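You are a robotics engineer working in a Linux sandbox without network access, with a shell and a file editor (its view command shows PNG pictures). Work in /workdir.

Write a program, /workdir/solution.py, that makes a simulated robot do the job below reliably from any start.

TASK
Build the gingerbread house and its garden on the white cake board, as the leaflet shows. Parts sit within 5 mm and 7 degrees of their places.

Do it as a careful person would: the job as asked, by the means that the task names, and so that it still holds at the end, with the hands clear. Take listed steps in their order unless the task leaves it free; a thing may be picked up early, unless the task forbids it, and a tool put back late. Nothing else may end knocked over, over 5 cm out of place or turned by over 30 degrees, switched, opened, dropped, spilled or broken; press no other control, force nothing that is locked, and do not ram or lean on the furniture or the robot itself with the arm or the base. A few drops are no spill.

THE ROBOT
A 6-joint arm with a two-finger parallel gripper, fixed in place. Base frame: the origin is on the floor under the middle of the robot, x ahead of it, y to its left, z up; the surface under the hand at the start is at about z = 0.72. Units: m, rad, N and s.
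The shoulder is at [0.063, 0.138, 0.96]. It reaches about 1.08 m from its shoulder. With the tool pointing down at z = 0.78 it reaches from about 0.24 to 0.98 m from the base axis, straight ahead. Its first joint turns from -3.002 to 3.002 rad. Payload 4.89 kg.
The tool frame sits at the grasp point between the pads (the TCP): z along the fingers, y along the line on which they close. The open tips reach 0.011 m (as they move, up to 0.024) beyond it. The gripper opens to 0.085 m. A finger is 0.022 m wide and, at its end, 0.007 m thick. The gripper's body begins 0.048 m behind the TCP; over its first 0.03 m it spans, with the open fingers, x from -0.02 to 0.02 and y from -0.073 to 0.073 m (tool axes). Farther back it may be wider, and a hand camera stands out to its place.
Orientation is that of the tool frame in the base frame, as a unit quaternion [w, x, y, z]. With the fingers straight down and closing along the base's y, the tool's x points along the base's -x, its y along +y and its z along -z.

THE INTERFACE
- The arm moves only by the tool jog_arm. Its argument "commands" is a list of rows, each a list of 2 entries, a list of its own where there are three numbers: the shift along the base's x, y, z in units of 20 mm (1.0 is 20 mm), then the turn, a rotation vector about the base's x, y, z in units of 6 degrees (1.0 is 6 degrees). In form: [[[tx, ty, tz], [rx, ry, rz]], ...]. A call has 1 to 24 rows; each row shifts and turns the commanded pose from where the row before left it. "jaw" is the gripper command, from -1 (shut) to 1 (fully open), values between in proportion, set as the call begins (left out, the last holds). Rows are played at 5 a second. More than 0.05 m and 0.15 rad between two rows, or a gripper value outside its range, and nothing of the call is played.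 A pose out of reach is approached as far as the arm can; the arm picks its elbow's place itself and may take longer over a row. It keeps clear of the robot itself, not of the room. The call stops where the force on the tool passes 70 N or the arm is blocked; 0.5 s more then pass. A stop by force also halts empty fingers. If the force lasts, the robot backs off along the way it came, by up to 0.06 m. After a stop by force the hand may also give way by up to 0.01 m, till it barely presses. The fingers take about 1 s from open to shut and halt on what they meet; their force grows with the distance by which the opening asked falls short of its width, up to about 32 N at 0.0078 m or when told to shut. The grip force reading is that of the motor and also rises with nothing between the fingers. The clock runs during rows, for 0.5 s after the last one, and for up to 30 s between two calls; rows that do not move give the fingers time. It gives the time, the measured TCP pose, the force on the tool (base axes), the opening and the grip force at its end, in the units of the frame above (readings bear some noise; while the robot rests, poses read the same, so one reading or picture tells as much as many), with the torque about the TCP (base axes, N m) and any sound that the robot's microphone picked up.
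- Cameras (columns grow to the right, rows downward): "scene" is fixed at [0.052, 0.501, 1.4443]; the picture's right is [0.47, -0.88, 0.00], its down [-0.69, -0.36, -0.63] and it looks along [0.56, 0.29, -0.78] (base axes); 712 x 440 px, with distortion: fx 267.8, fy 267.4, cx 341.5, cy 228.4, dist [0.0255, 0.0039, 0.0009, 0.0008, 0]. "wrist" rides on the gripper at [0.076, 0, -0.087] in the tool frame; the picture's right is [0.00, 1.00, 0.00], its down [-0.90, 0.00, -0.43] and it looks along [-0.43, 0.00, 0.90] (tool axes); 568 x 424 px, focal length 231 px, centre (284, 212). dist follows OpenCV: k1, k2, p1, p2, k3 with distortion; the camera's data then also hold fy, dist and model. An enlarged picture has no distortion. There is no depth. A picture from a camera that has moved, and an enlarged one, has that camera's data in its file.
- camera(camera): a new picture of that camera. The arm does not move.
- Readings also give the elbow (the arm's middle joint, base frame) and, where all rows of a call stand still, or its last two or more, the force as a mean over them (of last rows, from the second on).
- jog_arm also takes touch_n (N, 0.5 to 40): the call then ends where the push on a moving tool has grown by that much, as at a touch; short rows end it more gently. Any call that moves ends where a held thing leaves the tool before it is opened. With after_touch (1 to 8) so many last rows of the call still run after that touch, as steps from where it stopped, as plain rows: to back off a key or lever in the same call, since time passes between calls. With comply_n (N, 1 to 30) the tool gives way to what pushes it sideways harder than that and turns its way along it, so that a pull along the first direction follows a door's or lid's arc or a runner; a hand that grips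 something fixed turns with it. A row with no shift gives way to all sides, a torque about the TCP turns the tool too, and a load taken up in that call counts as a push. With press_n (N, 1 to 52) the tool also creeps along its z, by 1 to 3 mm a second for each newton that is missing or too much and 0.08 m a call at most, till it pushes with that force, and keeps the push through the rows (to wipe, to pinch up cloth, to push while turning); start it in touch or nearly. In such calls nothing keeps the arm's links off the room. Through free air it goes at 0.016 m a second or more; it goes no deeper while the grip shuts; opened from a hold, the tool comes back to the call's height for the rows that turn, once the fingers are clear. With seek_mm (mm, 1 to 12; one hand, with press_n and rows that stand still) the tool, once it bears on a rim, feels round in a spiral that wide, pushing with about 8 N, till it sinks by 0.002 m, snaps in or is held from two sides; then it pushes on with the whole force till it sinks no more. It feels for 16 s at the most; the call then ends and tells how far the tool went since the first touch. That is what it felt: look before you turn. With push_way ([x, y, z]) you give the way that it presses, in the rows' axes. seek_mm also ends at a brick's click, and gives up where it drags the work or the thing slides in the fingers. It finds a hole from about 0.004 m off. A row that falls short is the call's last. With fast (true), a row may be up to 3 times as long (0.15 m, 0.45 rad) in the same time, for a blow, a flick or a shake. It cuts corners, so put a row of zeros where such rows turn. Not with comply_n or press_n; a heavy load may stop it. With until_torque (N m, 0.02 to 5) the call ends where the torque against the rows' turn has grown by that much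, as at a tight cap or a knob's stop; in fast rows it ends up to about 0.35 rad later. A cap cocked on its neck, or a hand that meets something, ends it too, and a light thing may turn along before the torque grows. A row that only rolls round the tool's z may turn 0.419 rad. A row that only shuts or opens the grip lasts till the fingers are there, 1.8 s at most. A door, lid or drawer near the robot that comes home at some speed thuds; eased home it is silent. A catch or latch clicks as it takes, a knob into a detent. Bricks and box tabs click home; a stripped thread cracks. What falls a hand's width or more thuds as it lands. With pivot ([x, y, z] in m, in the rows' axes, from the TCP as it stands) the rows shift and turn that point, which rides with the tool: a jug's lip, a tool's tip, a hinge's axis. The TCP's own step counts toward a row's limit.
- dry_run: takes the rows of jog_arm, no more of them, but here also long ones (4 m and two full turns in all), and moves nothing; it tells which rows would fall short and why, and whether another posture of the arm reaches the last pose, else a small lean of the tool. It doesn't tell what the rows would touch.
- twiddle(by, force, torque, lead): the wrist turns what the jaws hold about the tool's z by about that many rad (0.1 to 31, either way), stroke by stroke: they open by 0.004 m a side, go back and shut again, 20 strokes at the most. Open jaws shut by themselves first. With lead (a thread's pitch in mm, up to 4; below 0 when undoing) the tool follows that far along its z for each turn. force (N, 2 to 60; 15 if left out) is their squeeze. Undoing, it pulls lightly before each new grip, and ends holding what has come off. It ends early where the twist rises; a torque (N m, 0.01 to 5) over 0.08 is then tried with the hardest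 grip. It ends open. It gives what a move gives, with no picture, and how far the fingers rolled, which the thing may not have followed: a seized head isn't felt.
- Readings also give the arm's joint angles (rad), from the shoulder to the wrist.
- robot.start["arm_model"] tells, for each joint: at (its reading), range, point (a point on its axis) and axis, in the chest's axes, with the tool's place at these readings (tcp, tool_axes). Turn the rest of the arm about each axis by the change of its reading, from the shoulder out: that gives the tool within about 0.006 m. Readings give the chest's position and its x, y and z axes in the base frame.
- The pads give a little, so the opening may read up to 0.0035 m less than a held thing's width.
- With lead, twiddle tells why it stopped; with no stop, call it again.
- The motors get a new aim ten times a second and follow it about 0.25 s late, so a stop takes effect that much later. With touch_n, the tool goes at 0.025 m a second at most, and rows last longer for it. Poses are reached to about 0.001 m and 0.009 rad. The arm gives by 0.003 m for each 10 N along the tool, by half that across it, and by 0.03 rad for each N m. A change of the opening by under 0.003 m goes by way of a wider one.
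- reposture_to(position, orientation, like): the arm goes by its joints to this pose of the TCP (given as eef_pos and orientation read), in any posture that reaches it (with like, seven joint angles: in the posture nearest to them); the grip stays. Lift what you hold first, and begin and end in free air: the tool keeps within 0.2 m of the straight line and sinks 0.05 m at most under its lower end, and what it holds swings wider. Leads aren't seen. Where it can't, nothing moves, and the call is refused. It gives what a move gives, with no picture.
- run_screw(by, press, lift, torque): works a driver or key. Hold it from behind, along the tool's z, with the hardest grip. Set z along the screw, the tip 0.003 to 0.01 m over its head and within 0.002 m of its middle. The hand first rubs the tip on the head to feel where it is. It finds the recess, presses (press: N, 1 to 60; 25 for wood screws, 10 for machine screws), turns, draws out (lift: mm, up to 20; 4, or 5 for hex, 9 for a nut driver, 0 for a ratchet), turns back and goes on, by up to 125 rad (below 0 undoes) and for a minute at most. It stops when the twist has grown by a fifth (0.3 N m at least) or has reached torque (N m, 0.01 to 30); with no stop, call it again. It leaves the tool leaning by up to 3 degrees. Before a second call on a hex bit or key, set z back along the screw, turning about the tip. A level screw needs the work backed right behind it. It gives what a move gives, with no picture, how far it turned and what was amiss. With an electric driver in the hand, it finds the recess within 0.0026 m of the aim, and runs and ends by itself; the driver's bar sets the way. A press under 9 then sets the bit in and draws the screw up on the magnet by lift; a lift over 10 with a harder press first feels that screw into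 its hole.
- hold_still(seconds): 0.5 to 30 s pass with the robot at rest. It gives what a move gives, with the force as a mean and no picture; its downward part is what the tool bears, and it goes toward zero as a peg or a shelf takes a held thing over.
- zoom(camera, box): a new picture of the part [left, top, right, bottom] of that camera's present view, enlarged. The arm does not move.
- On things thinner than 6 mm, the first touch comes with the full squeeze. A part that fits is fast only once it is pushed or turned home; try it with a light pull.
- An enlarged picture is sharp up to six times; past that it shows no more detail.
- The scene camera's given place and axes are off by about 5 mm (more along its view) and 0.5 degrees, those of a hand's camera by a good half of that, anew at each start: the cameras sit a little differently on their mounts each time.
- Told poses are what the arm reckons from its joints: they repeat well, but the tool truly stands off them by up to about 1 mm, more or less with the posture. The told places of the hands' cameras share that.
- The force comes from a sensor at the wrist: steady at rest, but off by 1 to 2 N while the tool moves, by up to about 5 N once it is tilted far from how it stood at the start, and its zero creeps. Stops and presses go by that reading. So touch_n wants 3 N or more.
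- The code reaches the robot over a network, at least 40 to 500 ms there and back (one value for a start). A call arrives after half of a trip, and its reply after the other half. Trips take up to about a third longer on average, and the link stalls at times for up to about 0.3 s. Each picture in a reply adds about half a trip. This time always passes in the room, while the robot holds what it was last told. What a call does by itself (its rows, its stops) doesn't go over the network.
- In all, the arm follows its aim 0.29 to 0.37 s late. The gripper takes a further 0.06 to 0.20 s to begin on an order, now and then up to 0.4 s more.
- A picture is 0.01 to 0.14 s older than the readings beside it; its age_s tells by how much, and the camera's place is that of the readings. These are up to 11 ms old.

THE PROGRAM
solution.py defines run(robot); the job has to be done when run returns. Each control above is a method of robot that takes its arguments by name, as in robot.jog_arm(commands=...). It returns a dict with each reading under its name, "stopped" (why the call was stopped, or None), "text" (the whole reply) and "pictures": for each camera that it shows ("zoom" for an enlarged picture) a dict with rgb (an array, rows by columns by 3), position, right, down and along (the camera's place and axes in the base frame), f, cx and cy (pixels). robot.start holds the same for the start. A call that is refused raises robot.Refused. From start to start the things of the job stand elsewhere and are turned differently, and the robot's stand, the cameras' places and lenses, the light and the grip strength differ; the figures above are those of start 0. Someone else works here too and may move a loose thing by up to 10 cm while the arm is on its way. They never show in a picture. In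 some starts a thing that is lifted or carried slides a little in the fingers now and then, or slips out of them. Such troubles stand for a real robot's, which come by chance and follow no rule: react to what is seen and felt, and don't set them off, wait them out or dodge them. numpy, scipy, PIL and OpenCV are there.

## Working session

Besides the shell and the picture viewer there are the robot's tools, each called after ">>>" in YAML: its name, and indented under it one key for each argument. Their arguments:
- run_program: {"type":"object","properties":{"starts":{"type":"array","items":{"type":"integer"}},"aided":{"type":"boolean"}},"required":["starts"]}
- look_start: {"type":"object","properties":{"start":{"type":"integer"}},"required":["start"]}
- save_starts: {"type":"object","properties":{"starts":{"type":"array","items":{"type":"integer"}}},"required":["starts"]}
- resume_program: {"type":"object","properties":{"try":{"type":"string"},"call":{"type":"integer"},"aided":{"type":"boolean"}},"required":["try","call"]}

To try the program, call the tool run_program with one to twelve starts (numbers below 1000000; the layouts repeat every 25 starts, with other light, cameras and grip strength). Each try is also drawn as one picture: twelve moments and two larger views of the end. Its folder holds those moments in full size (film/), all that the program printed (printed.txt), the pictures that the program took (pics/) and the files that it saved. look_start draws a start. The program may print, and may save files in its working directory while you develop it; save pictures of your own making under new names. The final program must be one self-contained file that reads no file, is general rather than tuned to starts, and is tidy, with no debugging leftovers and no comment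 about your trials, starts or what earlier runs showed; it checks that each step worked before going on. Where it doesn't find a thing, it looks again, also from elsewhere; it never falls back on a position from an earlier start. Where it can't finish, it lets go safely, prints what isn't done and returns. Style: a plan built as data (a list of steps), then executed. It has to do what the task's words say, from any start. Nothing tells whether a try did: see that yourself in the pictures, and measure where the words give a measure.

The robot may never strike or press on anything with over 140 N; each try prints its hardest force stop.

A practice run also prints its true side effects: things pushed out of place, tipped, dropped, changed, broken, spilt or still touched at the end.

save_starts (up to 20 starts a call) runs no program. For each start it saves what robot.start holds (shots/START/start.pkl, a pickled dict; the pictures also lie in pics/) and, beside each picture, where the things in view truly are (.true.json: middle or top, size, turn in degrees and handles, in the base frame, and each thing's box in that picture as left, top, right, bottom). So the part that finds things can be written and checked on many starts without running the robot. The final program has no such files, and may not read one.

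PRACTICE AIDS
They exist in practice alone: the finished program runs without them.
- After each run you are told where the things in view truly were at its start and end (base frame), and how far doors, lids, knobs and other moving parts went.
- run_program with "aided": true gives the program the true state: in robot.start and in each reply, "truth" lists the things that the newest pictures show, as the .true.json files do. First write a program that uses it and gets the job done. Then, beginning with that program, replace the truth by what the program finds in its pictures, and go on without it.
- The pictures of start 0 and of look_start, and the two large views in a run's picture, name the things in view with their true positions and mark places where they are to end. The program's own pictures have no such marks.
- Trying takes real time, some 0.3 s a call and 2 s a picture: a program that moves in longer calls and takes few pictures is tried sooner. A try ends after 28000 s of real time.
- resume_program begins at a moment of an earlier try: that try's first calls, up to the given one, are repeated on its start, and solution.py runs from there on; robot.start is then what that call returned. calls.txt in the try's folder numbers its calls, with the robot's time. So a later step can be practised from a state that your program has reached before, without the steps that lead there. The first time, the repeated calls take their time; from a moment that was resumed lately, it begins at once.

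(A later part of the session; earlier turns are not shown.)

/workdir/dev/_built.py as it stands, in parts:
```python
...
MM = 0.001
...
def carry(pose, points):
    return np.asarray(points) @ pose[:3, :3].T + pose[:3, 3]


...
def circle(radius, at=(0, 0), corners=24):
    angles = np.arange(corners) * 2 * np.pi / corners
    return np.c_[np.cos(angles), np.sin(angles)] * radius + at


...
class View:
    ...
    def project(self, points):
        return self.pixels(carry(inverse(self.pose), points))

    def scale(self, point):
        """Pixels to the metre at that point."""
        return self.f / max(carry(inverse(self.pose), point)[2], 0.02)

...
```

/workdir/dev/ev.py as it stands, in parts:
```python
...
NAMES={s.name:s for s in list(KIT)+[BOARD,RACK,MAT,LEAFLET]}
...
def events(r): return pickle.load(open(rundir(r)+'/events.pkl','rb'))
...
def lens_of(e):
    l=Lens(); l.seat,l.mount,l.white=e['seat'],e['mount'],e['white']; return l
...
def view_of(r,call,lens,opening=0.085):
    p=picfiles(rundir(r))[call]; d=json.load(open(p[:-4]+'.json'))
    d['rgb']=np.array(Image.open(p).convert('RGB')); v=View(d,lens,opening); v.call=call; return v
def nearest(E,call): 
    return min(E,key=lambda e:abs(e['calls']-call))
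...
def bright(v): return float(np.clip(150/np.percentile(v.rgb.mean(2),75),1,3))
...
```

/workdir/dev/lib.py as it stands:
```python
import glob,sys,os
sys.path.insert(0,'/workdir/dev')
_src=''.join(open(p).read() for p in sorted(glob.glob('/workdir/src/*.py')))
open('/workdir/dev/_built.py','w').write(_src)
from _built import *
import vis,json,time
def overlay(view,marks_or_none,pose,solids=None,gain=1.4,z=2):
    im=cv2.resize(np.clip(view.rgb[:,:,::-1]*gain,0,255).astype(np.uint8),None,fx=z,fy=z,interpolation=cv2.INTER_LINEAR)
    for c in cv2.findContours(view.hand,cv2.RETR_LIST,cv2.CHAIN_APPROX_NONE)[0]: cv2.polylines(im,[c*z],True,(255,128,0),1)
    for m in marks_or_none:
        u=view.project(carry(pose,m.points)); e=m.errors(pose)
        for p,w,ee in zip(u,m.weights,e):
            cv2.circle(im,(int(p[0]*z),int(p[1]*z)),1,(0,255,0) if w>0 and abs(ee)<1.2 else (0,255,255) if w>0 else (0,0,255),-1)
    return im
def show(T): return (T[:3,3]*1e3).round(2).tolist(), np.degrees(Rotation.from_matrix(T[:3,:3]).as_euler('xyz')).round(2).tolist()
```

View /workdir/pics/m.png

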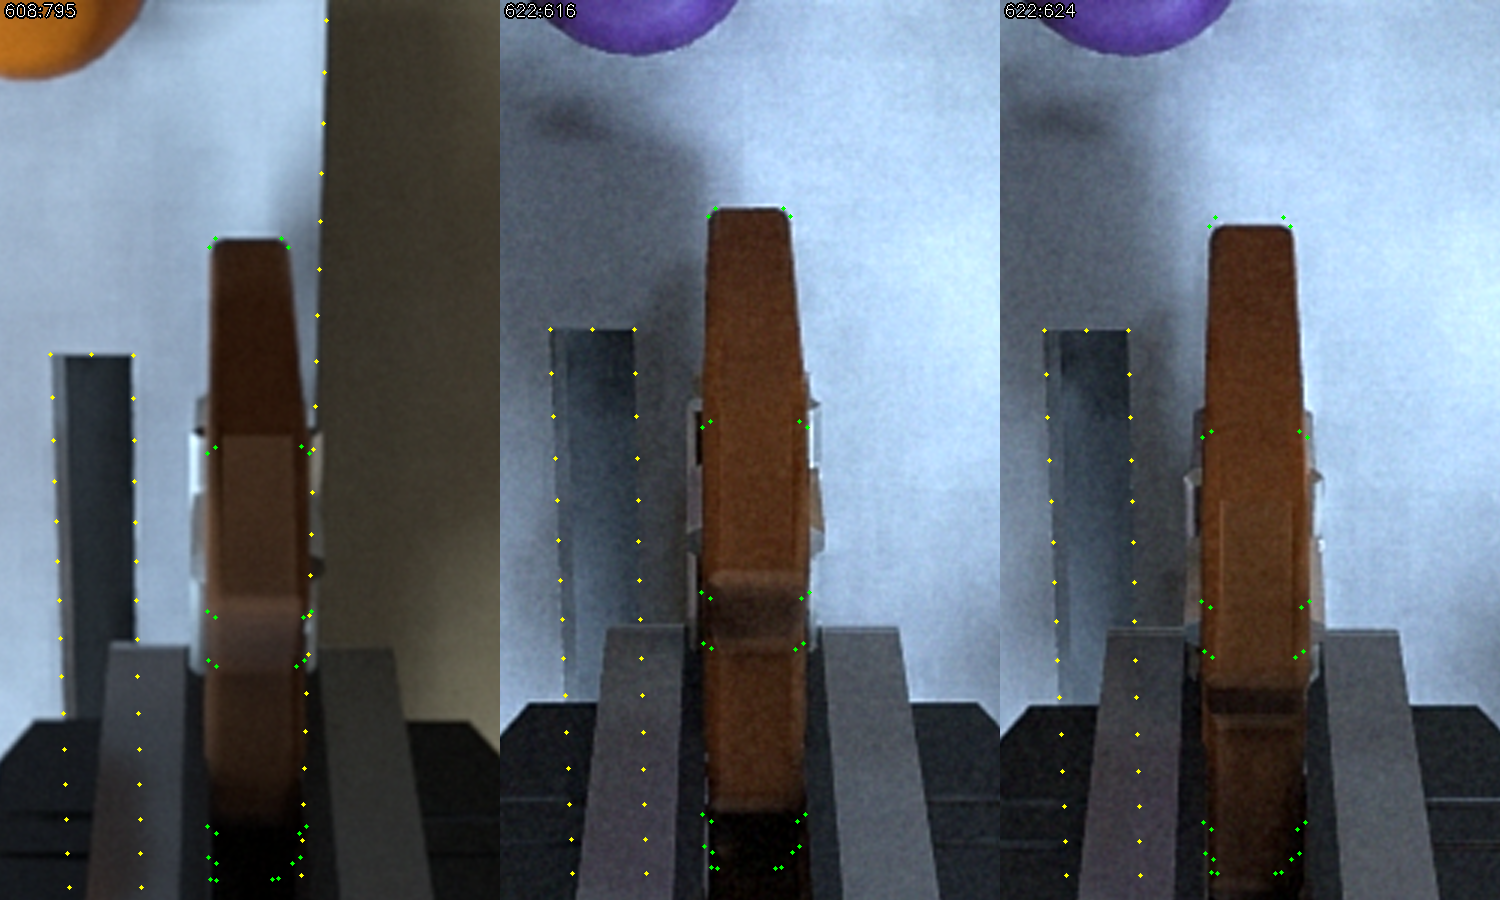

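```bash
cd /workdir/dev; cat > t36.py <<'EOF'
"""crop round a world point: t36.py RUN:call:x,y,z:halfmm[:event]"""
from ev import *
ims=[]
for a in sys.argv[1:]:
    r,c,p,h=a.split(':')[:4]; c=int(c); E=events(r); e=nearest(E,c); es=[e for e in E if e['kind']=='refit' and e['views'][0][0]==c]
    v=view_of(r,c,lens_of(e)); p=np.array(eval(p))*MM; u=v.project(p); s=v.scale(p)*float(h)*MM; z=340/s
    M=np.array([[z,0,340-z*(u[0]-0.5)],[0,z,340-z*(u[1]-0.5)]])
    im=cv2.warpAffine(np.clip(v.rgb[:,:,::-1]*bright(v)*1.2,0,255).astype(np.uint8),M,(680,680),flags=cv2.INTER_CUBIC)
    if es:
        for q in v.project(carry(es[0]['fitted'],NAMES[es[0]['name']].solids[0].points)): cv2.circle(im,tuple(((q-u)*z+340).astype(int)),2,(0,255,255),-1)
    ims.append(im[::-1,::-1])
cv2.imwrite('/workdir/pics/m.png',np.hstack(ims))
EOF
python3 t36.py 576:330:308,693,738:45 578:513:412,545,762:50 2>&1 | tail -3; sed -n '503,516p' ../runs/027_start578/calls.txt | tr '\n' ';'
```

```text
503 1057.2 s jog_arm;504 1059.0 s jog_arm;505 1062.2 s jog_arm;506 1064.4 s jog_arm;507 1064.7 s zoom;508 1067.8 s jog_arm;509 1068.1 s zoom;510 1071.1 s jog_arm;511 1071.5 s zoom;512 1073.8 s jog_arm;513 1074.1 s zoom;514 1077.2 s jog_arm;515 1077.5 s zoom;516 1080.2 s jog_arm;
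```

View /workdir/pics/m.png

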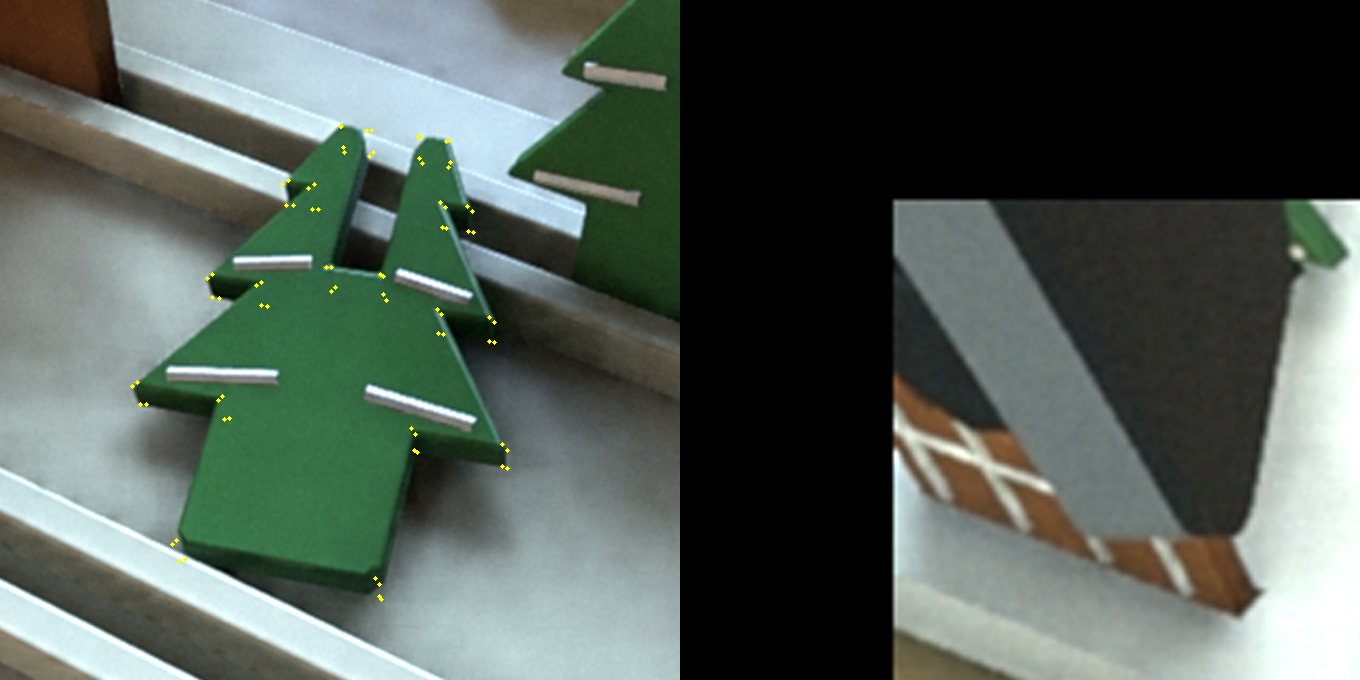

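```bash
cd /workdir; ls; wc -l src/*; cat src/a_geometry.py src/b_parts.py src/b_plan.py src/b_robot.py
```

```text
dev
old
pics
runs
shots
show_truth.py
solution.py
src
start0
   209 src/a_geometry.py
   110 src/b_parts.py
    69 src/b_plan.py
    81 src/b_robot.py
   325 src/c_vision.py
   107 src/d_arm.py
   190 src/e_scene.py
   387 src/f_find.py
   168 src/g_look.py
   196 src/h_grasp.py
   236 src/i_hand.py
   163 src/j_job.py
  2241 total
"""Builds the gingerbread house and its garden on the slotted cake board.

The hand camera finds the board and every part by fitting their known shapes to its pictures.
PLAN lists the leaflet's steps; each is planned against a model of the table, carried out and checked.
"""
from contextlib import suppress
from dataclasses import dataclass
from functools import lru_cache
from itertools import combinations, product

import cv2
import numpy as np
from scipy.ndimage import gaussian_filter1d, maximum_filter1d
from scipy.optimize import least_squares
from scipy.spatial import ConvexHull, cKDTree
from scipy.spatial.transform import Rotation

MM = 0.001
DEG = np.pi / 180
UP = np.array([0.0, 0.0, 1.0])


class Trouble(Exception):
    """A move or a look did not go as it should."""


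# ---------------------------------------------------------------- poses (4 x 4 matrices)

def frame(axes=None, origin=(0, 0, 0)):
    pose = np.eye(4)
    if axes is not None:
        pose[:3, :3] = axes
    pose[:3, 3] = origin
    return pose


def shift(x, y, z):
    return frame(origin=(x, y, z))


def turn(x, y, z):
    return frame(Rotation.from_rotvec([x, y, z]).as_matrix())


def inverse(pose):
    return frame(pose[:3, :3].T, -pose[:3, :3].T @ pose[:3, 3])


def carry(pose, points):
    return np.asarray(points) @ pose[:3, :3].T + pose[:3, 3]


def moved(pose, by):
    return shift(*by) @ pose


def nudged(pose, step):
    """The pose after a shift and a turn (six numbers) in its own axes."""
    return pose @ shift(*step[:3]) @ turn(*step[3:])


def pivoted(pose, point, rotation):
    """The pose after a turn in its own axes, about a point of its own."""
    return pose @ shift(*point) @ rotation @ inverse(shift(*point))


def offset(start, end):
    """The step that nudges start to end."""
    between = inverse(start) @ end
    return np.r_[between[:3, 3], Rotation.from_matrix(between[:3, :3]).as_rotvec()]


def unit(vectors):
    return vectors / np.maximum(np.linalg.norm(vectors, axis=-1, keepdims=True), 1e-12)


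def angle_between(a, b):
    return float(np.arccos(np.clip(unit(a) @ unit(b), -1, 1)))


def heading(vector):
    return float(np.arctan2(vector[1], vector[0]))


def level(angle):
    return np.array([np.cos(angle), np.sin(angle), 0.0])


def wrapped(angle):
    return (angle + np.pi) % (2 * np.pi) - np.pi


def swing(a, b):
    """The smallest turn that takes direction a to direction b."""
    return turn(*(unit(np.cross(a, b)) * angle_between(a, b)))


def scattered(points, count):
    """So many of the points, as far from each other as may be."""
    chosen, gaps = [], np.linalg.norm(points - points.mean(0), axis=1)
    for _ in range(min(count, len(points))):
        chosen.append(gaps.argmax())
        reach = np.linalg.norm(points - points[chosen[-1]], axis=1)
        gaps = np.minimum(gaps, reach) if len(chosen) > 1 else reach
    return points[chosen]


# ---------------------------------------------------------------- solids

class Solid:
    """A closed surface through a stack of rings, all of one colour."""

    def __init__(self, rings, colour):
        rings = np.asarray(rings, float) * MM
        axis = unit(rings[-1].mean(0) - rings[0].mean(0))
        if np.cross(rings[0], np.roll(rings[0], -1, 0)).sum(0) @ axis < 0:
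            rings = rings[:, ::-1]
        count, around = rings.shape[:2]
        index = np.arange(count * around).reshape(count, around)
        after = np.roll(index, -1, 1)
        self.colour, self.points, self.caps = colour, rings.reshape(-1, 3), (index[0], index[-1])
        self.quads = np.stack([index[:-1], after[:-1], after[1:], index[1:]], -1).reshape(-1, 4)
        corners = self.points[self.quads]
        sides = unit(np.cross(corners[:, 2] - corners[:, 0], corners[:, 3] - corners[:, 1]))
        self.normals = np.vstack([sides, -axis, axis])
        self.middles = np.vstack([corners.mean(1), rings[0].mean(0), rings[-1].mean(0)])
        faces = np.vstack([np.full(around, len(sides)), index[:-1], np.full(around, len(sides) + 1)])
        along_rings = np.stack([index, after, faces[1:], faces[:-1]], -1)
        across_rings = np.stack([index[1:], index[:-1], index[:-1], np.roll(index[:-1], 1, 1)], -1)
        self.edges = np.vstack([along_rings.reshape(-1, 4), across_rings.reshape(-1, 4)])

    def facing(self, eye):
        return np.einsum("ij,ij->i", self.normals, eye - self.middles) > 0

    def rim(self, eye):
        """The ends of the edges that part the seen side from the hidden one, all in one sense."""
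        seen = self.facing(eye)
        left, right = seen[self.edges[:, 2]], seen[self.edges[:, 3]]
        ends = np.where(left[:, None], self.edges[:, :2], self.edges[:, 1::-1])[left != right]
        return self.points[ends[:, 0]], self.points[ends[:, 1]]

    def paint(self, mask, pixels, eye):
        seen = self.facing(eye)
        fixed = np.round(np.clip(pixels - 0.5, -4000, 4000) * 16).astype(np.int32)
        for quad in self.quads[seen[:-2]]:
            cv2.fillConvexPoly(mask, fixed[quad], 1, shift=4)
        for cap, shown in zip(self.caps, seen[-2:]):
            if shown:
                cv2.fillPoly(mask, [fixed[cap]], 1, shift=4)

    def cloud(self, gap):
        """Points all over the surface, about gap apart."""
        def ticks(length):
            return np.linspace(0, 1, int(length / gap) + 2)

        points = []
        for a, b, c, d in self.points[self.quads]:
            s, t = ticks(np.linalg.norm(b - a))[:, None, None], ticks(np.linalg.norm(d - a))[None, :, None]
            points.append(((a + s * (b - a)) * (1 - t) + (d + s * (c - d)) * t).reshape(-1, 3))
        flat = np.argsort(abs(self.normals[-1]))[:2]
        for cap in self.caps:
            ring = self.points[cap]
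            low, high = ring.min(0), ring.max(0)
            grid = np.stack(np.meshgrid(*[np.arange(a, b + 1e-9, gap) for a, b in zip(low, high)]), -1).reshape(-1, 3)
            contour = (ring[:, flat] / MM).astype(np.float32)
            points.append(grid[[cv2.pointPolygonTest(contour, tuple(p[flat] / MM), False) >= 0 for p in grid]])
        points = np.vstack(points)
        return points[np.unique(np.round(points / (0.6 * gap)), axis=0, return_index=True)[1]]


def inset(outline, by):
    """A polygon drawn in by so much on every side."""
    along = unit(np.roll(outline, -1, 0) - outline)
    inward = along[:, ::-1] * [-1, 1] * np.sign(cv2.contourArea(outline.astype(np.float32), True))
    before = np.roll(inward, 1, 0)
    return outline + by * (inward + before) / np.maximum(1 + (inward * before).sum(1), 0.6)[:, None]


def slab(outline, low, high, colour, bevel=0.0):
    """An outline in x and y, from z = low to high (mm)."""
    outline = np.asarray(outline, float)
    layers = [(bevel, low), (0, low + bevel), (0, high - bevel), (bevel, high)] if bevel else [(0, low), (0, high)]
    return Solid([np.c_[inset(outline, by), np.full(len(outline), z)] for by, z in layers], colour)


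def upright(half_outline, thickness, colour, bevel=0.5):
    """A symmetric outline in x and z, given by its right half from the bottom up, so thick in y (mm)."""
    outline = list(half_outline) + [(-x, z) for x, z in reversed(half_outline) if x]
    flat = slab(outline, -thickness / 2, thickness / 2, colour, bevel)
    return Solid(flat.points.reshape(-1, len(outline), 3)[..., [0, 2, 1]] / MM, colour)


def circle(radius, at=(0, 0), corners=24):
    angles = np.arange(corners) * 2 * np.pi / corners
    return np.c_[np.cos(angles), np.sin(angles)] * radius + at


def rectangle(length, width, at=(0, 0), corner=0.0):
    signs = np.array([(1, 1), (-1, 1), (-1, -1), (1, -1)])
    middles = signs * (length / 2 - corner, width / 2 - corner) + at
    if not corner:
        return middles
    arcs = np.tile(circle(corner, corners=16), (2, 1))
    return np.vstack([middle + arcs[4 * k:4 * k + 5] for k, middle in enumerate(middles)])


def lathe(profile, colour, at=(0, 0)):
    """A round solid from (radius, z) pairs (mm)."""
    return Solid([np.c_[circle(radius, at), np.full(24, z)] for radius, z in profile], colour)


# ---------------------------------------------------------------- the kit (mm)

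BOARD_THICK, TRAY_THICK, RAIL_HIGH = 18 * MM, 9 * MM, 9 * MM
SLOT_DEEP, SLOT_WIDE, HOLE_DEEP, WELL_DEEP = 14, 6.65, 13, 5
PITCH = 40 * DEG
RIDGE = 105 - SLOT_DEEP

SLOTS = ([rectangle(100.7, SLOT_WIDE, (0, y)) for y in (-8, 78)]
         + [rectangle(SLOT_WIDE, 70.7, (x, 35)) for x in (-47, 47)]
         + [rectangle(26.7, SLOT_WIDE, (x, -30)) for x in (-106, 106)]
         + [rectangle(60.7, SLOT_WIDE, (x, -92)) for x in (-85, 85)])
HOLES = [circle(2.96, (x, 75), 12) for x in (-112, 112)]
WELLS = [circle(9.77, (x, y), 16) for x in (-22, 22) for y in (-50, -88)]
BOARD_EDGE = rectangle(280.25, 220.25, corner=18)
TRAY_EDGE = rectangle(260, 280, corner=16)
RACK_GROOVES, MAT_GROOVES = [(236, 0, y) for y in (-110, -45, 30, 105)], [(144, -46, 105)]     # length, x, y


def rails(grooves):
    return [slab(rectangle(length, 6, (x, y + side)), 0, RAIL_HIGH / MM, None)
            for length, x, y in grooves for side in (-6.75, 6.75)]


def down_the_middle(grooves, gap):
    """Points along grooves, in metres."""
    return np.array([(x + along, y, 0) for length, x, y in grooves for along in np.arange(15 - length / 2, length / 2 - 14, gap)]) * MM


@dataclass(eq=False)
class Shape:
    """A kind of thing. Its origin is the middle of its underside; boards have theirs on top."""
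    name: str
    solids: list
    flat: bool = False      # a biscuit that stands in a slot
    round: bool = False     # the same all round its z

    def __post_init__(self):
        self.colour = self.solids[0].colour
        self.corners = np.vstack([solid.points for solid in self.solids])
        self.high = self.corners[:, 2].max()
        self.half_base = self.corners[self.corners[:, 2] < self.corners[:, 2].min() + MM, 0].max()
        self.middle = (self.corners.min(0) + self.corners.max(0)) / 2
        self.body = (self.solids[0].points.min(0) + self.solids[0].points.max(0)) / 2
        self.radius = np.linalg.norm(self.corners - self.middle, axis=1).max()
        self.clouds = [solid.cloud(3 * MM if np.ptp(solid.points, axis=0).max() < 0.25 else 0.03) for solid in self.solids]
        self.cloud = np.vstack(self.clouds)
        self.sketch, self.flesh = scattered(self.cloud, 120), scattered(self.clouds[0], 60)


def biscuit(name, colour, half_outline):
    return Shape(name, [upright(half_outline, 6, colour)], flat=True)


def gumdrop(colour):
    profile = [(7.8, 0), (8.9, 1.3), (8.9, 12.5), (7.7, 15.9), (5.8, 18.7), (0.5, 20)]
    return Shape(colour + " gumdrop", [lathe(profile, colour)], round=True)


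GABLE = biscuit("gable", "brown", [(50, 0), (50, 38.2), (57.9, 44.8), (69.2, 58.3), (63.7, 63.1), (57.5, 56.7),
                                    (0, 105)])
WALL = biscuit("wall", "brown", [(35, 0), (35, 14), (39, 14), (39, 60)])
FENCE = biscuit("fence", "brown", [(30, 0), (30, 37.1), (22.5, 44), (15, 37.1), (7.5, 44), (0, 37.1)])
FOOT = biscuit("tree foot", "green", [(13, 0), (13, 20.5), (24.7, 20.5), (12.7, 38.5), (19.7, 38.5), (9.7, 55.5),
                                      (13.5, 55.5), (8, 67), (3.4, 67), (3.4, 43.2)])
TIP = biscuit("tree tip", "green", [(0, 29.3), (3.4, 29.3), (3.4, 0), (13, 0), (13, 6.2), (25, 6.2), (12.7, 24.5),
                                    (19.7, 24.5), (9.8, 41.5), (14.7, 41.5), (5.8, 59.5), (8.7, 59.5), (0, 75)])
ROOF = Shape("roof", [slab(rectangle(74, 120), 0, 6, "brown", 0.6),
                      lathe([(9, 6), (9, 17), (7.5, 19)], "red")])
CHIMNEY = Shape("chimney", [upright([(0, 12.8), (16.9, 0), (16.9, 39)], 22.3, "brown", 0.3),
                            slab(rectangle(33.9, 22.4), 39, 43.2, "white", 0.6)])
BALL, BALL_AT = 11, 61
LOLLIPOP = Shape("lollipop", [lathe([(BALL * np.sin(a), BALL_AT - BALL * np.cos(a))
                                     for a in np.linspace(0.2, 3.1, 13)], "pink"),
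                              lathe([(2, 0), (2.5, 0.5), (2.5, 49.4)], "white")], round=True)
GUMDROPS = {colour: gumdrop(colour) for colour in ("red", "yellow", "orange", "purple")}
KIT = {GABLE: 2, WALL: 2, ROOF: 2, CHIMNEY: 1, LOLLIPOP: 2, FOOT: 2, TIP: 2, FENCE: 2, **dict.fromkeys(GUMDROPS.values(), 1)}

BOARD = Shape("cake board", [slab(BOARD_EDGE, -BOARD_THICK / MM, 0, "white")])
RACK = Shape("cream board", [slab(TRAY_EDGE, -TRAY_THICK / MM, 0, "white")] + rails(RACK_GROOVES))
MAT = Shape("pink board", [slab(TRAY_EDGE, -TRAY_THICK / MM, 0, "mat")] + rails(MAT_GROOVES)
            + [lathe([(8.5, 0), (8.5, 16)], None, (x, 105)) for x in (58, 111)])
GROOVES = {RACK: RACK_GROOVES, MAT: MAT_GROOVES}
LEAFLET = Shape("leaflet", [upright([(210, 0), (210, 297)], 4, "white", 0)])
LEAFLET_LEAN = 26 * DEG

# The ways in which each part can rest: how it is tipped from upright, and the angle after which a turn repeats it.
ON_FACE, ON_SIDE, ON_HEAD = turn(np.pi / 2, 0, 0), turn(0, np.pi / 2, 0), turn(np.pi, 0, 0)
RESTS = {shape: [(np.eye(4), np.pi), (ON_FACE, 2 * np.pi)] for shape in (GABLE, WALL, FOOT, TIP, FENCE)}
RESTS[ROOF] = [(np.eye(4), np.pi)]
RESTS[CHIMNEY] = [(np.eye(4), np.pi), (ON_FACE, 2 * np.pi), (ON_SIDE, 2 * np.pi), (ON_HEAD, np.pi)]
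RESTS[LOLLIPOP] = [(turn(0, np.arccos((BALL - 2.5) / BALL_AT), 0), 2 * np.pi)]
RESTS.update({shape: [(np.eye(4), 0), (ON_SIDE, 2 * np.pi)] for shape in GUMDROPS.values()})


def resting(shape, tipped):
    """The pose of a shape that lies so on z = 0, with the middle of its coloured body over the origin."""
    middle = carry(tipped, shape.body)
    return shift(-middle[0], -middle[1], -carry(tipped, shape.corners)[:, 2].min()) @ tipped


def squared(shape, pose):
    """The same pose; but a round thing that lies is spun so that its y is level."""
    return pose @ turn(0, 0, heading(pose[2, :2])) if shape.round and pose[2, 2] <= 0.9 else pose


def spins(shape):
    """The turns that leave a shape as it was."""
    return [turn(0, 0, angle) for angle in np.arange(0, 360, 15 if shape.round else 180) * DEG]


# ---------------------------------------------------------------- the plan

@dataclass(eq=False)
class Step:
    name: str
    shape: Shape
    place: np.ndarray       # the part's pose on the cake board, or on the part that it slides over
    socket: float = 0.0     # how far it sinks into a slot, hole or well
    needs: tuple = ()       # the steps whose parts it rests on
    over: str = None        # the step whose part it slides over


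def seat(name, shape, x, y, socket, yaw=0):
    return Step(name, shape, shift(x * MM, y * MM, -socket * MM) @ turn(0, 0, yaw * DEG), socket * MM)


def roof(name, side):
    place = shift(0, 35 * MM, RIDGE * MM) @ turn(0, side * PITCH, 0) @ shift(side * 37.5 * MM, 0, 0)
    return Step(name, ROOF, place, needs=("back gable", "front gable"))


def tree_tip(name, foot):
    return Step(name, TIP, shift(0, 0, SLOT_DEEP * MM) @ turn(0, 0, np.pi / 2), 23 * MM, (foot,), foot)


PLAN = [
    seat("back gable", GABLE, 0, 78, SLOT_DEEP),
    seat("front gable", GABLE, 0, -8, SLOT_DEEP),
    seat("left wall", WALL, -47, 35, SLOT_DEEP, 90),
    seat("right wall", WALL, 47, 35, SLOT_DEEP, 90),
    roof("left roof", -1),
    roof("right roof", 1),
    Step("chimney", CHIMNEY, shift(0, 35 * MM, 86.5 * MM), needs=("left roof", "right roof")),
    seat("left lollipop", LOLLIPOP, -112, 75, HOLE_DEEP),
    seat("right lollipop", LOLLIPOP, 112, 75, HOLE_DEEP),
    seat("left tree foot", FOOT, -106, -30, SLOT_DEEP),
    seat("right tree foot", FOOT, 106, -30, SLOT_DEEP),
    tree_tip("left tree tip", "left tree foot"),
    tree_tip("right tree tip", "right tree foot"),
    seat("red gumdrop", GUMDROPS["red"], -22, -50, WELL_DEEP),
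    seat("yellow gumdrop", GUMDROPS["yellow"], 22, -50, WELL_DEEP),
    seat("orange gumdrop", GUMDROPS["orange"], -22, -88, WELL_DEEP),
    seat("purple gumdrop", GUMDROPS["purple"], 22, -88, WELL_DEEP),
    seat("left fence", FENCE, -85, -92, SLOT_DEEP),
    seat("right fence", FENCE, 85, -92, SLOT_DEEP),
]


def nearest_spin(shape, goal, pose):
    """The goal, spun to the likeness of it that is nearest to a pose."""
    if shape.round:
        return frame(swing(pose[:3, 2], goal[:3, 2])[:3, :3] @ pose[:3, :3], goal[:3, 3])
    return min((goal @ spin for spin in spins(shape)), key=lambda spun: np.linalg.norm(offset(spun, pose)[3:]))


def error_of(shape, pose, goal):
    """How far a part's middle is from where it would be at the goal, and by what angle it is turned."""
    goal = nearest_spin(shape, goal, pose)
    distance = np.linalg.norm(carry(pose, shape.middle) - carry(goal, shape.middle))
    return distance, np.linalg.norm(offset(goal, pose)[3:])


def sits_right(shape, pose, goal):
    """Biscuits have to be home, as other parts rest on them; a lollipop leans in its hole."""
    distance, angle = error_of(shape, pose, goal)
    most_mm, most_degrees = (2.7, 3.2) if shape.flat else (6, 8) if shape is LOLLIPOP else (3.8, 6)
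    return distance < most_mm * MM and angle < most_degrees * DEG


# ---------------------------------------------------------------- the robot's shape

CAMERA = frame(Rotation.from_matrix(np.array([[0, -0.9026, -0.4305], [1, 0, 0], [0, -0.4305, 0.9026]])).as_matrix(),
               (0.0765, 0, -0.0866))
WIDE_FOCAL, WIDE_SIZE = 231.1, np.array([568, 424])
POINT_DOWN = frame(np.diag([-1.0, 1.0, -1.0]))
FULL_OPENING = 85 * MM


def tip_reach(opening):
    """How far the fingertips stand beyond the TCP; they swing forward as they shut."""
    return np.sqrt((57.5 * MM) ** 2 - (opening / 2 - 5.5 * MM) ** 2) - 33 * MM


@lru_cache(maxsize=64)
def gripper_balls(opening):
    """Balls (x, y, z, radius in the tool's frame) that fill out the fingers, their links and the palm."""
    half, tip = opening / 2 / MM, tip_reach(opening) / MM
    lever = 0.8 * (1 - opening / FULL_OPENING)
    pivot, knuckle = (half + 7.7, tip - 44.5), (half + 25.7, tip - 51)
    crank = (30.6 + 31.7 * np.cos(lever - 0.12), -83.5 + 31.7 * np.sin(lever - 0.12))
    links = [((half + 3.75, tip - 3.75), (half + 3.75, tip - 34), 11, 3.75),
             ((half + 10.5, tip - 15), (half + 11, tip - 42), 8, 3.75),
             (pivot, knuckle, 15, 6), (pivot, (13.2, -77.5), 19.5, 6.5), (knuckle, crank, 15, 6),
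             (crank, (30.6, -83.5), 15, 7), ((28, -78), (0, -78), 30, 12)]
    balls = []
    for start, end, wide, radius in links:
        for y, z in np.linspace(start, end, int(np.linalg.norm(np.subtract(end, start)) / radius / 1.2) + 2):
            for x in np.linspace(radius - wide, wide - radius, int((wide - radius) / radius / 0.65) + 2):
                balls += [(x, y, z, radius), (x, -y, z, radius)]
    return np.array(balls) * MM


@lru_cache(maxsize=64)
def hand_balls(opening):
    """The gripper's balls, with the fingertips' corners, the camera and the wrist."""
    corners = [(x * 11 * MM, y * (opening / 2 + out), tip_reach(opening), 0)
               for x in (-1, 1) for y in (-1, 1) for out in (0, 7 * MM)]
    body = [(83, 0, -100, 33), (52, 0, -112, 24), (0, 0, -102, 43), (0, 0, -130, 43), (0, 0, -165, 48),
            (0, 0, -205, 50), (0, 0, -245, 55), (0, 0, -275, 50)]
    return np.vstack([gripper_balls(opening), corners, np.array(body) * MM])


AXIS, SHOULDER_HIGH = np.array([0.06, 0.0, 0.0]), 0.96
UPPER_ARM, FOREARM, SIDEWAYS, WRIST, HAND = 0.425, 0.392, 0.134, 0.1, 0.2421
JOINT_RANGE = np.array([(-2.9, 2.9), (-1.6, 1.9), (0.25, 2.6), (-1.05, 4.6), (0.5, 2.64), (-2.93, 2.93)])


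def skeleton(joints):
    """The tool's pose at six joint angles, and the chain of joints from the shoulder to the hand."""
    base, shoulder, elbow, pitch, yaw, roll = joints
    ahead, side = level(base), level(base + np.pi / 2)
    chain = [AXIS + SHOULDER_HIGH * UP]
    for length, lean in ((UPPER_ARM, shoulder), (FOREARM, shoulder + elbow)):
        chain.append(chain[-1] + length * (np.sin(lean) * ahead + np.cos(lean) * UP))
    droop = shoulder + elbow - pitch
    link = np.cos(droop) * ahead - np.sin(droop) * UP
    chain += [chain[-1] + SIDEWAYS * side, chain[-1] + SIDEWAYS * side + WRIST * link]
    z = np.cos(yaw) * side + np.sin(yaw) * np.cross(side, link)
    x = -np.cos(roll) * link - np.sin(roll) * np.cross(z, link)
    return frame(np.column_stack([x, np.cross(z, x), z]), chain[-1] + HAND * z), np.array(chain)


def joints_for(tool):
    """The six joint angles that reach a pose with the elbow up, or None."""
    x, z = tool[:3, 0], tool[:3, 2]
    hub = tool[:3, 3] - HAND * z - AXIS - SHOULDER_HIGH * UP
    out = np.hypot(*hub[:2])
    if out < 2 * SIDEWAYS:
        return None
    base = heading(hub) - np.arcsin(SIDEWAYS / out)
    ahead, side = level(base), level(base + np.pi / 2)
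    link = unit(np.cross(z, side))
    far, high = (hub - WRIST * link) @ ahead, hub[2] - WRIST * link[2]
    elbow = np.arccos(np.clip((far ** 2 + high ** 2 - UPPER_ARM ** 2 - FOREARM ** 2) / (2 * UPPER_ARM * FOREARM), -1, 1))
    shoulder = np.arctan2(far, high) - np.arctan2(FOREARM * np.sin(elbow), UPPER_ARM + FOREARM * np.cos(elbow))
    joints = np.array([base, shoulder, elbow, shoulder + elbow - np.arctan2(-link[2], link @ ahead),
                       np.arccos(np.clip(z @ side, -1, 1)), np.arctan2(np.cross(x, link) @ z, -link @ x)])
    return joints if ((joints > JOINT_RANGE[:, 0]) & (joints < JOINT_RANGE[:, 1])).all() else None
```

```bash
cd /workdir; cat src/d_arm.py src/e_scene.py
```

```text
# ---------------------------------------------------------------- moving

def step_between(start, end):
    """The shift and the turn from one pose to another, in the base's axes."""
    return np.r_[end[:3, 3] - start[:3, 3], Rotation.from_matrix(end[:3, :3] @ start[:3, :3].T).as_rotvec()]


def stepped(pose, step):
    return frame(turn(*step[3:])[:3, :3] @ pose[:3, :3], pose[:3, 3] + step[:3])


def line(start, end, stride=0.04, twist=0.12):
    """Poses on the straight way, the start left out."""
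    step = step_between(start, end)
    count = int(max(np.linalg.norm(step[:3]) / stride, np.linalg.norm(step[3:]) / twist) * 0.999) + 1
    return [stepped(start, step * k / count) for k in range(1, count + 1)]


def sweep(start, end, stride=0.04, twist=0.12):
    """Poses on the way that turns all joints evenly, the start left out."""
    first, last = joints_for(start), joints_for(end)
    if first is None or last is None:
        return line(start, end, stride, twist)
    count = len(line(start, end, stride, twist))
    while True:
        poses = [skeleton(joints)[0] for joints in np.linspace(first, last, count + 1)]
        steps = np.array([step_between(a, b) for a, b in zip(poses, poses[1:])])
        over = max(np.linalg.norm(steps[:, :3], axis=1).max() / stride, np.linalg.norm(steps[:, 3:], axis=1).max() / twist)
        if over <= 1:
            return poses[1:]
        count = int(count * over) + 1


class Arm:
    """The robot, with the pose that it was last told to take (aim) and its last readings."""

    def __init__(self, robot):
        self.robot, self.lens = robot, Lens()
        self.note(robot.start)
        self.aim = self.pose

    def note(self, reply):
        w, x, y, z = reply["orientation"]
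        self.pose = frame(Rotation.from_quat([x, y, z, w]).as_matrix(), reply["eef_pos"])
        self.opening, self.squeeze, self.reply = reply["opening"], reply["finger_force"], reply
        self.force, self.stopped = np.array(reply.get("mean force", reply["contact_force"])), reply["stopped"]
        self.crash = "crash" in reply["text"]

    def follow(self, poses, **options):
        """Goes through the poses; returns why it stopped short, or None."""
        for first in range(0, len(poses), 24):
            way = [self.aim] + poses[first:first + 24]
            steps = [step_between(a, b) for a, b in zip(way, way[1:])]
            rows = [[(step[:3] / 0.02).tolist(), (step[3:] / (6 * DEG)).tolist()] for step in steps]
            self.note(self.robot.jog_arm(commands=rows, **options))
            if self.stopped:
                self.aim = self.nearest_on(way) if "row's line" in self.stopped else self.pose
                return self.stopped
            self.aim = way[-1]
        return None

    def nearest_on(self, way):
        poses = [pose for a, b in zip(way, way[1:]) for pose in [a] + line(a, b, 0.1 * MM)]
        return min(poses, key=lambda pose: np.linalg.norm(pose[:3, 3] - self.pose[:3, 3]))

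    def go(self, pose, stride=0.04, twist=0.12, **options):
        return self.follow(line(self.aim, pose, stride, twist), **options)

    def trim(self):
        """At rest in free air: takes up a part of what lies between the aim and the measured pose."""
        self.aim = stepped(self.aim, 0.3 * step_between(self.aim, self.pose))

    def grip(self, opening):
        self.follow([self.aim], jaw=jaw_for(opening))

    def ready(self, opening):
        """Opens the empty fingers from fully shut: only then do they go on to an asked opening without scatter."""
        self.grip(0)
        self.grip(opening)

    def picture(self, points=None, margin=1.15):
        """A picture, enlarged so that it just holds those points."""
        if points is None:
            picture = self.robot.camera(camera="wrist")["pictures"]["wrist"]
        else:
            seen = carry(inverse(self.pose @ self.lens.mount @ self.lens.seat), points)
            pixels = np.clip(WIDE_SIZE / 2 + WIDE_FOCAL * seen[:, :2] / np.maximum(seen[:, 2:], 0.01), 0, WIDE_SIZE)
            half = WIDE_SIZE / 2 * np.clip((np.ptp(pixels, axis=0) / WIDE_SIZE).max() * margin, 1 / 6, 0.999)
            middle = np.clip((pixels.min(0) + pixels.max(0)) / 2, half + 0.01, WIDE_SIZE - half - 0.01)
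            picture = self.robot.zoom(camera="wrist", box=np.r_[middle - half, middle + half].tolist())["pictures"]["zoom"]
        view = View(picture, self.lens, self.opening)
        self.lens.note_mount(inverse(self.pose) @ view.told)
        self.pose = view.tool
        return view


def jaw_for(opening):
    return float(np.clip(2 * opening / FULL_OPENING - 1, -1, 1))


def looking(target, distance, bearing, dip):
    """The tool's pose at which the camera looks at a point, along that bearing and so far below the horizon."""
    along = np.cos(dip) * level(bearing) - np.sin(dip) * UP
    right = level(bearing + np.pi / 2)
    return frame(np.column_stack([right, np.cross(along, right), along]), target - distance * along) @ inverse(CAMERA)


# ---------------------------------------------------------------- what stands on the table

TABLE_TOP = 0.72


@dataclass(eq=False)
class Thing:
    shape: Shape
    pose: np.ndarray
    state: str = "loose"    # or "placed", "broken"

    @property
    def middle(self):
        return carry(self.pose, self.shape.body)

    @property
    def corners(self):
        return carry(self.pose, self.shape.corners)

    @property
    def upright(self):
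        return self.pose[2, 2] > 0.9

    @property
    def standing(self):
        """Whether it is a biscuit on its edge."""
        return self.shape.flat and self.upright

    def gaps_to(self, other):
        return cKDTree(carry(other.pose, other.shape.cloud)).query(carry(self.pose, self.shape.sketch))[0]


def slab_gaps(thing, points):
    """How far points are from the box round a thing's first solid."""
    corners = thing.shape.solids[0].points
    beyond = abs(carry(inverse(thing.pose), points) - thing.shape.body) - np.ptp(corners, axis=0) / 2
    return np.linalg.norm(np.maximum(beyond, 0), axis=-1) + np.minimum(beyond.max(-1), 0)


class Scene:
    """The table's height, the wall at its end, the boards and the leaflet (furniture), and the parts.

    Things that have not been found yet may stand up to clutter above the table.
    """

    def __init__(self):
        self.top, self.clutter, self.wall, self.furniture, self.parts = TABLE_TOP, LEAFLET.high, None, {}, []

    @property
    def board(self):
        return self.furniture[BOARD].pose

    @property
    def table(self):
        """A pose on the table under the cake board, with x along the row of boards and y away from the robot."""
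        ahead = heading(self.board[:3, 3] - AXIS)
        if MAT in self.furniture:
            ahead += wrapped(4 * (heading(self.furniture[MAT].pose[:3, 1]) - ahead)) / 4
        return shift(*self.board[:2, 3], self.top) @ turn(0, 0, ahead - np.pi / 2)

    def missing(self, shape):
        return KIT[shape] - sum(part.shape is shape for part in self.parts)

    def loose(self, shape):
        return [part for part in self.parts if part.shape is shape and part.state == "loose"]

    def admits(self, thing):
        """Whether such a part is missing, and no other is known to be where it is."""
        return self.missing(thing.shape) and all((thing.gaps_to(part) < 4 * MM).mean() < 0.25 for part in self.parts)

    def move_board(self, pose):
        for part in self.parts:
            if part.state == "placed":
                part.pose = pose @ inverse(self.board) @ part.pose
        self.furniture[BOARD] = Thing(BOARD, pose)

    def ground(self, points):
        """The height above the table of the surface under each point."""
        heights = np.zeros(np.shape(points)[:-1])
        for shape, thing in self.furniture.items():
            if shape is not LEAFLET:
                size = np.ptp(shape.solids[0].points, axis=0)
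                over = (abs(carry(inverse(thing.pose), points)[..., :2]) < size[:2] / 2).all(-1)
                heights = np.where(over, size[2], heights)
        return heights

    def hidden(self, view, but=None):
        """A mask of what the hand, the leaflet and the known parts cover; for one part, of what may mask it."""
        front, alike, margin = view.blank(), view.blank(), np.ones((5, 5), np.uint8)
        for thing in (thing for thing in self.parts if thing is not but):
            outline = view.silhouette(thing.shape.solids, thing.pose)
            front |= outline & in_front(view, thing, but) if but and outline.any() else outline
            if but and thing.shape.colour == but.shape.colour:
                alike |= outline
        mask = cv2.dilate(front, margin) * COVERED | cv2.dilate(alike, margin) * ALIKE | view.hand
        leaflet = self.furniture.get(LEAFLET)
        if leaflet and not (but and carry(inverse(leaflet.pose), but.middle)[1] < 0):
            mask |= view.silhouette(LEAFLET.solids, leaflet.pose)
        return mask


def in_front(view, thing, other):
    """A mask that holds the pixels at which a thing is nearer to the camera than another."""
    own, others = (carry(inverse(view.pose) @ each.pose, each.shape.cloud) for each in (thing, other))
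    pixels, mask = view.pixels(own), view.blank()
    beside = cKDTree(view.pixels(others)).query(pixels, 8)[1]
    radius = int(2.5 * MM * view.scale(thing.middle)) + 1
    for pixel in np.clip(pixels[own[:, 2] < others[beside, 2].min(1) + 2 * MM], -4000, 4000).astype(int):
        cv2.circle(mask, tuple(pixel), radius, 1, -1)
    return mask


class Obstacles:
    """Measures how much room the robot has among the things of a scene."""

    def __init__(self, scene, but=None):
        self.scene = scene
        clouds = [carry(part.pose, part.shape.cloud) for part in scene.parts if part is not but]
        clouds += [carry(thing.pose, cloud) for thing in scene.furniture.values() for cloud in thing.shape.clouds[1:]]
        self.tree = cKDTree(np.vstack(clouds + [np.zeros((1, 3))]))

    def gaps(self, points, limit=0.1):
        gaps = self.tree.query(points, distance_upper_bound=limit)[0]
        gaps = np.minimum(gaps, points[:, 2] - self.scene.top)
        for thing in self.scene.furniture.values():
            gaps = np.minimum(gaps, slab_gaps(thing, points) - (8 * MM if thing.shape is LEAFLET else 0))
        if self.scene.wall is not None:
            gaps = np.minimum(gaps, -carry(inverse(self.scene.wall), points)[:, 0] - 5 * MM)
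        return gaps

    def masked(self, thing, eye):
        """How much of a thing other things hide from an eye, from 0 to 1."""
        points = carry(thing.pose, thing.shape.sketch[:24])
        points = points[self.gaps(points, 0.01) > 3 * MM]
        rays = points[:, None] + unit(eye - points)[:, None] * np.arange(0.005, 0.15, 0.004)[:, None]
        return (self.gaps(rays.reshape(-1, 3), 0.01) < 2.5 * MM).reshape(rays.shape[:2]).any(1).sum() / max(len(points), 1)

    def room(self, tool, opening, load=None, floor=0.0):
        """The least gap round the robot at a pose, with a load (points in the tool's frame); -1 out of reach.

        All that is lower than floor above the table counts as taken.
        """
        joints = joints_for(tool)
        if joints is None:
            return -1.0
        hand, chain = hand_balls(round(opening, 3)), skeleton(joints)[1]
        if load is not None:
            hand = np.vstack([hand, np.c_[load, np.zeros(len(load))]])
        centres, small = carry(tool, hand[:, :3]), hand[:, 3] < 15 * MM
        forearm = np.linspace(chain[1], chain[2], 9)
        links = np.vstack([forearm, np.linspace(chain[2], chain[3], 4), np.linspace(chain[3], chain[4], 3)])
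        itself = np.linalg.norm(centres[~small, None] - forearm, axis=2).min(1) - hand[~small, 3] - 0.045
        column = np.linalg.norm(np.vstack([centres, chain[3:]])[:, :2] - AXIS[:2], axis=1) - 0.2
        return min((self.gaps(centres[small], 0.04) - hand[small, 3]).min(), itself.min(), column.min(),
                   (self.gaps(centres[~small]) - hand[~small, 3]).min(), self.gaps(links).min() - 0.06,
                   (centres[:, 2] - hand[:, 3]).min() - self.scene.top - max(floor, self.scene.clutter))

    def clear(self, poses, opening, load=None, margin=0.0, floor=0.0):
        return all(self.room(pose, opening, load, floor) > margin for pose in poses[::5] + poses)

    def lift_to_clear(self, shape, pose):
        """How far a part has to be raised from a pose to stand free of everything."""
        points = carry(pose, shape.cloud)
        lifts = np.arange(0.15, -MM, -MM)
        return next((lift for lift in lifts if self.gaps(points + lift * UP, 0.01).min() < 1.5 * MM), 0.0)

    def route(self, start, end, opening, load=None):
        """Poses that lead from start to end well clear of everything, over the top if need be; or None."""
        low = min(self.room(start, opening, load), self.room(end, opening, load), 0.014) - 2 * MM
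        near = np.linalg.norm(step_between(start, end) / slack_of(130, 40)) < 1
        if near and low > 4 * MM and self.clear(line(start, end, 0.01), opening, load, low):
            return line(start, end, 0.025)
        for height in np.arange(0.12, 0.42, 0.03):
            up, over = (raised(pose, self.scene.top + height) for pose in (start, end))
            if (self.clear(sweep(up, over, 0.015, 0.08), opening, load, 0.012, 0.07)
                    and self.clear(line(start, up, 0.01) + line(over, end, 0.01), opening, load, min(low, 4 * MM))):
                return ((line(start, up, 0.025) if up is not start else []) + sweep(up, over)
                        + (line(over, end, 0.025) if over is not end else []))
        return None


def raised(pose, height):
    """The pose lifted to a height, and drawn in as far as the arm's reach then demands."""
    if pose[2, 3] >= height:
        return pose
    inward = -level(heading(pose[:3, 3] - AXIS))
    options = [moved(pose, (height - pose[2, 3]) * UP + 0.02 * k * inward) for k in range(12)]
    return next((option for option in options if joints_for(option) is not None), options[0])
```

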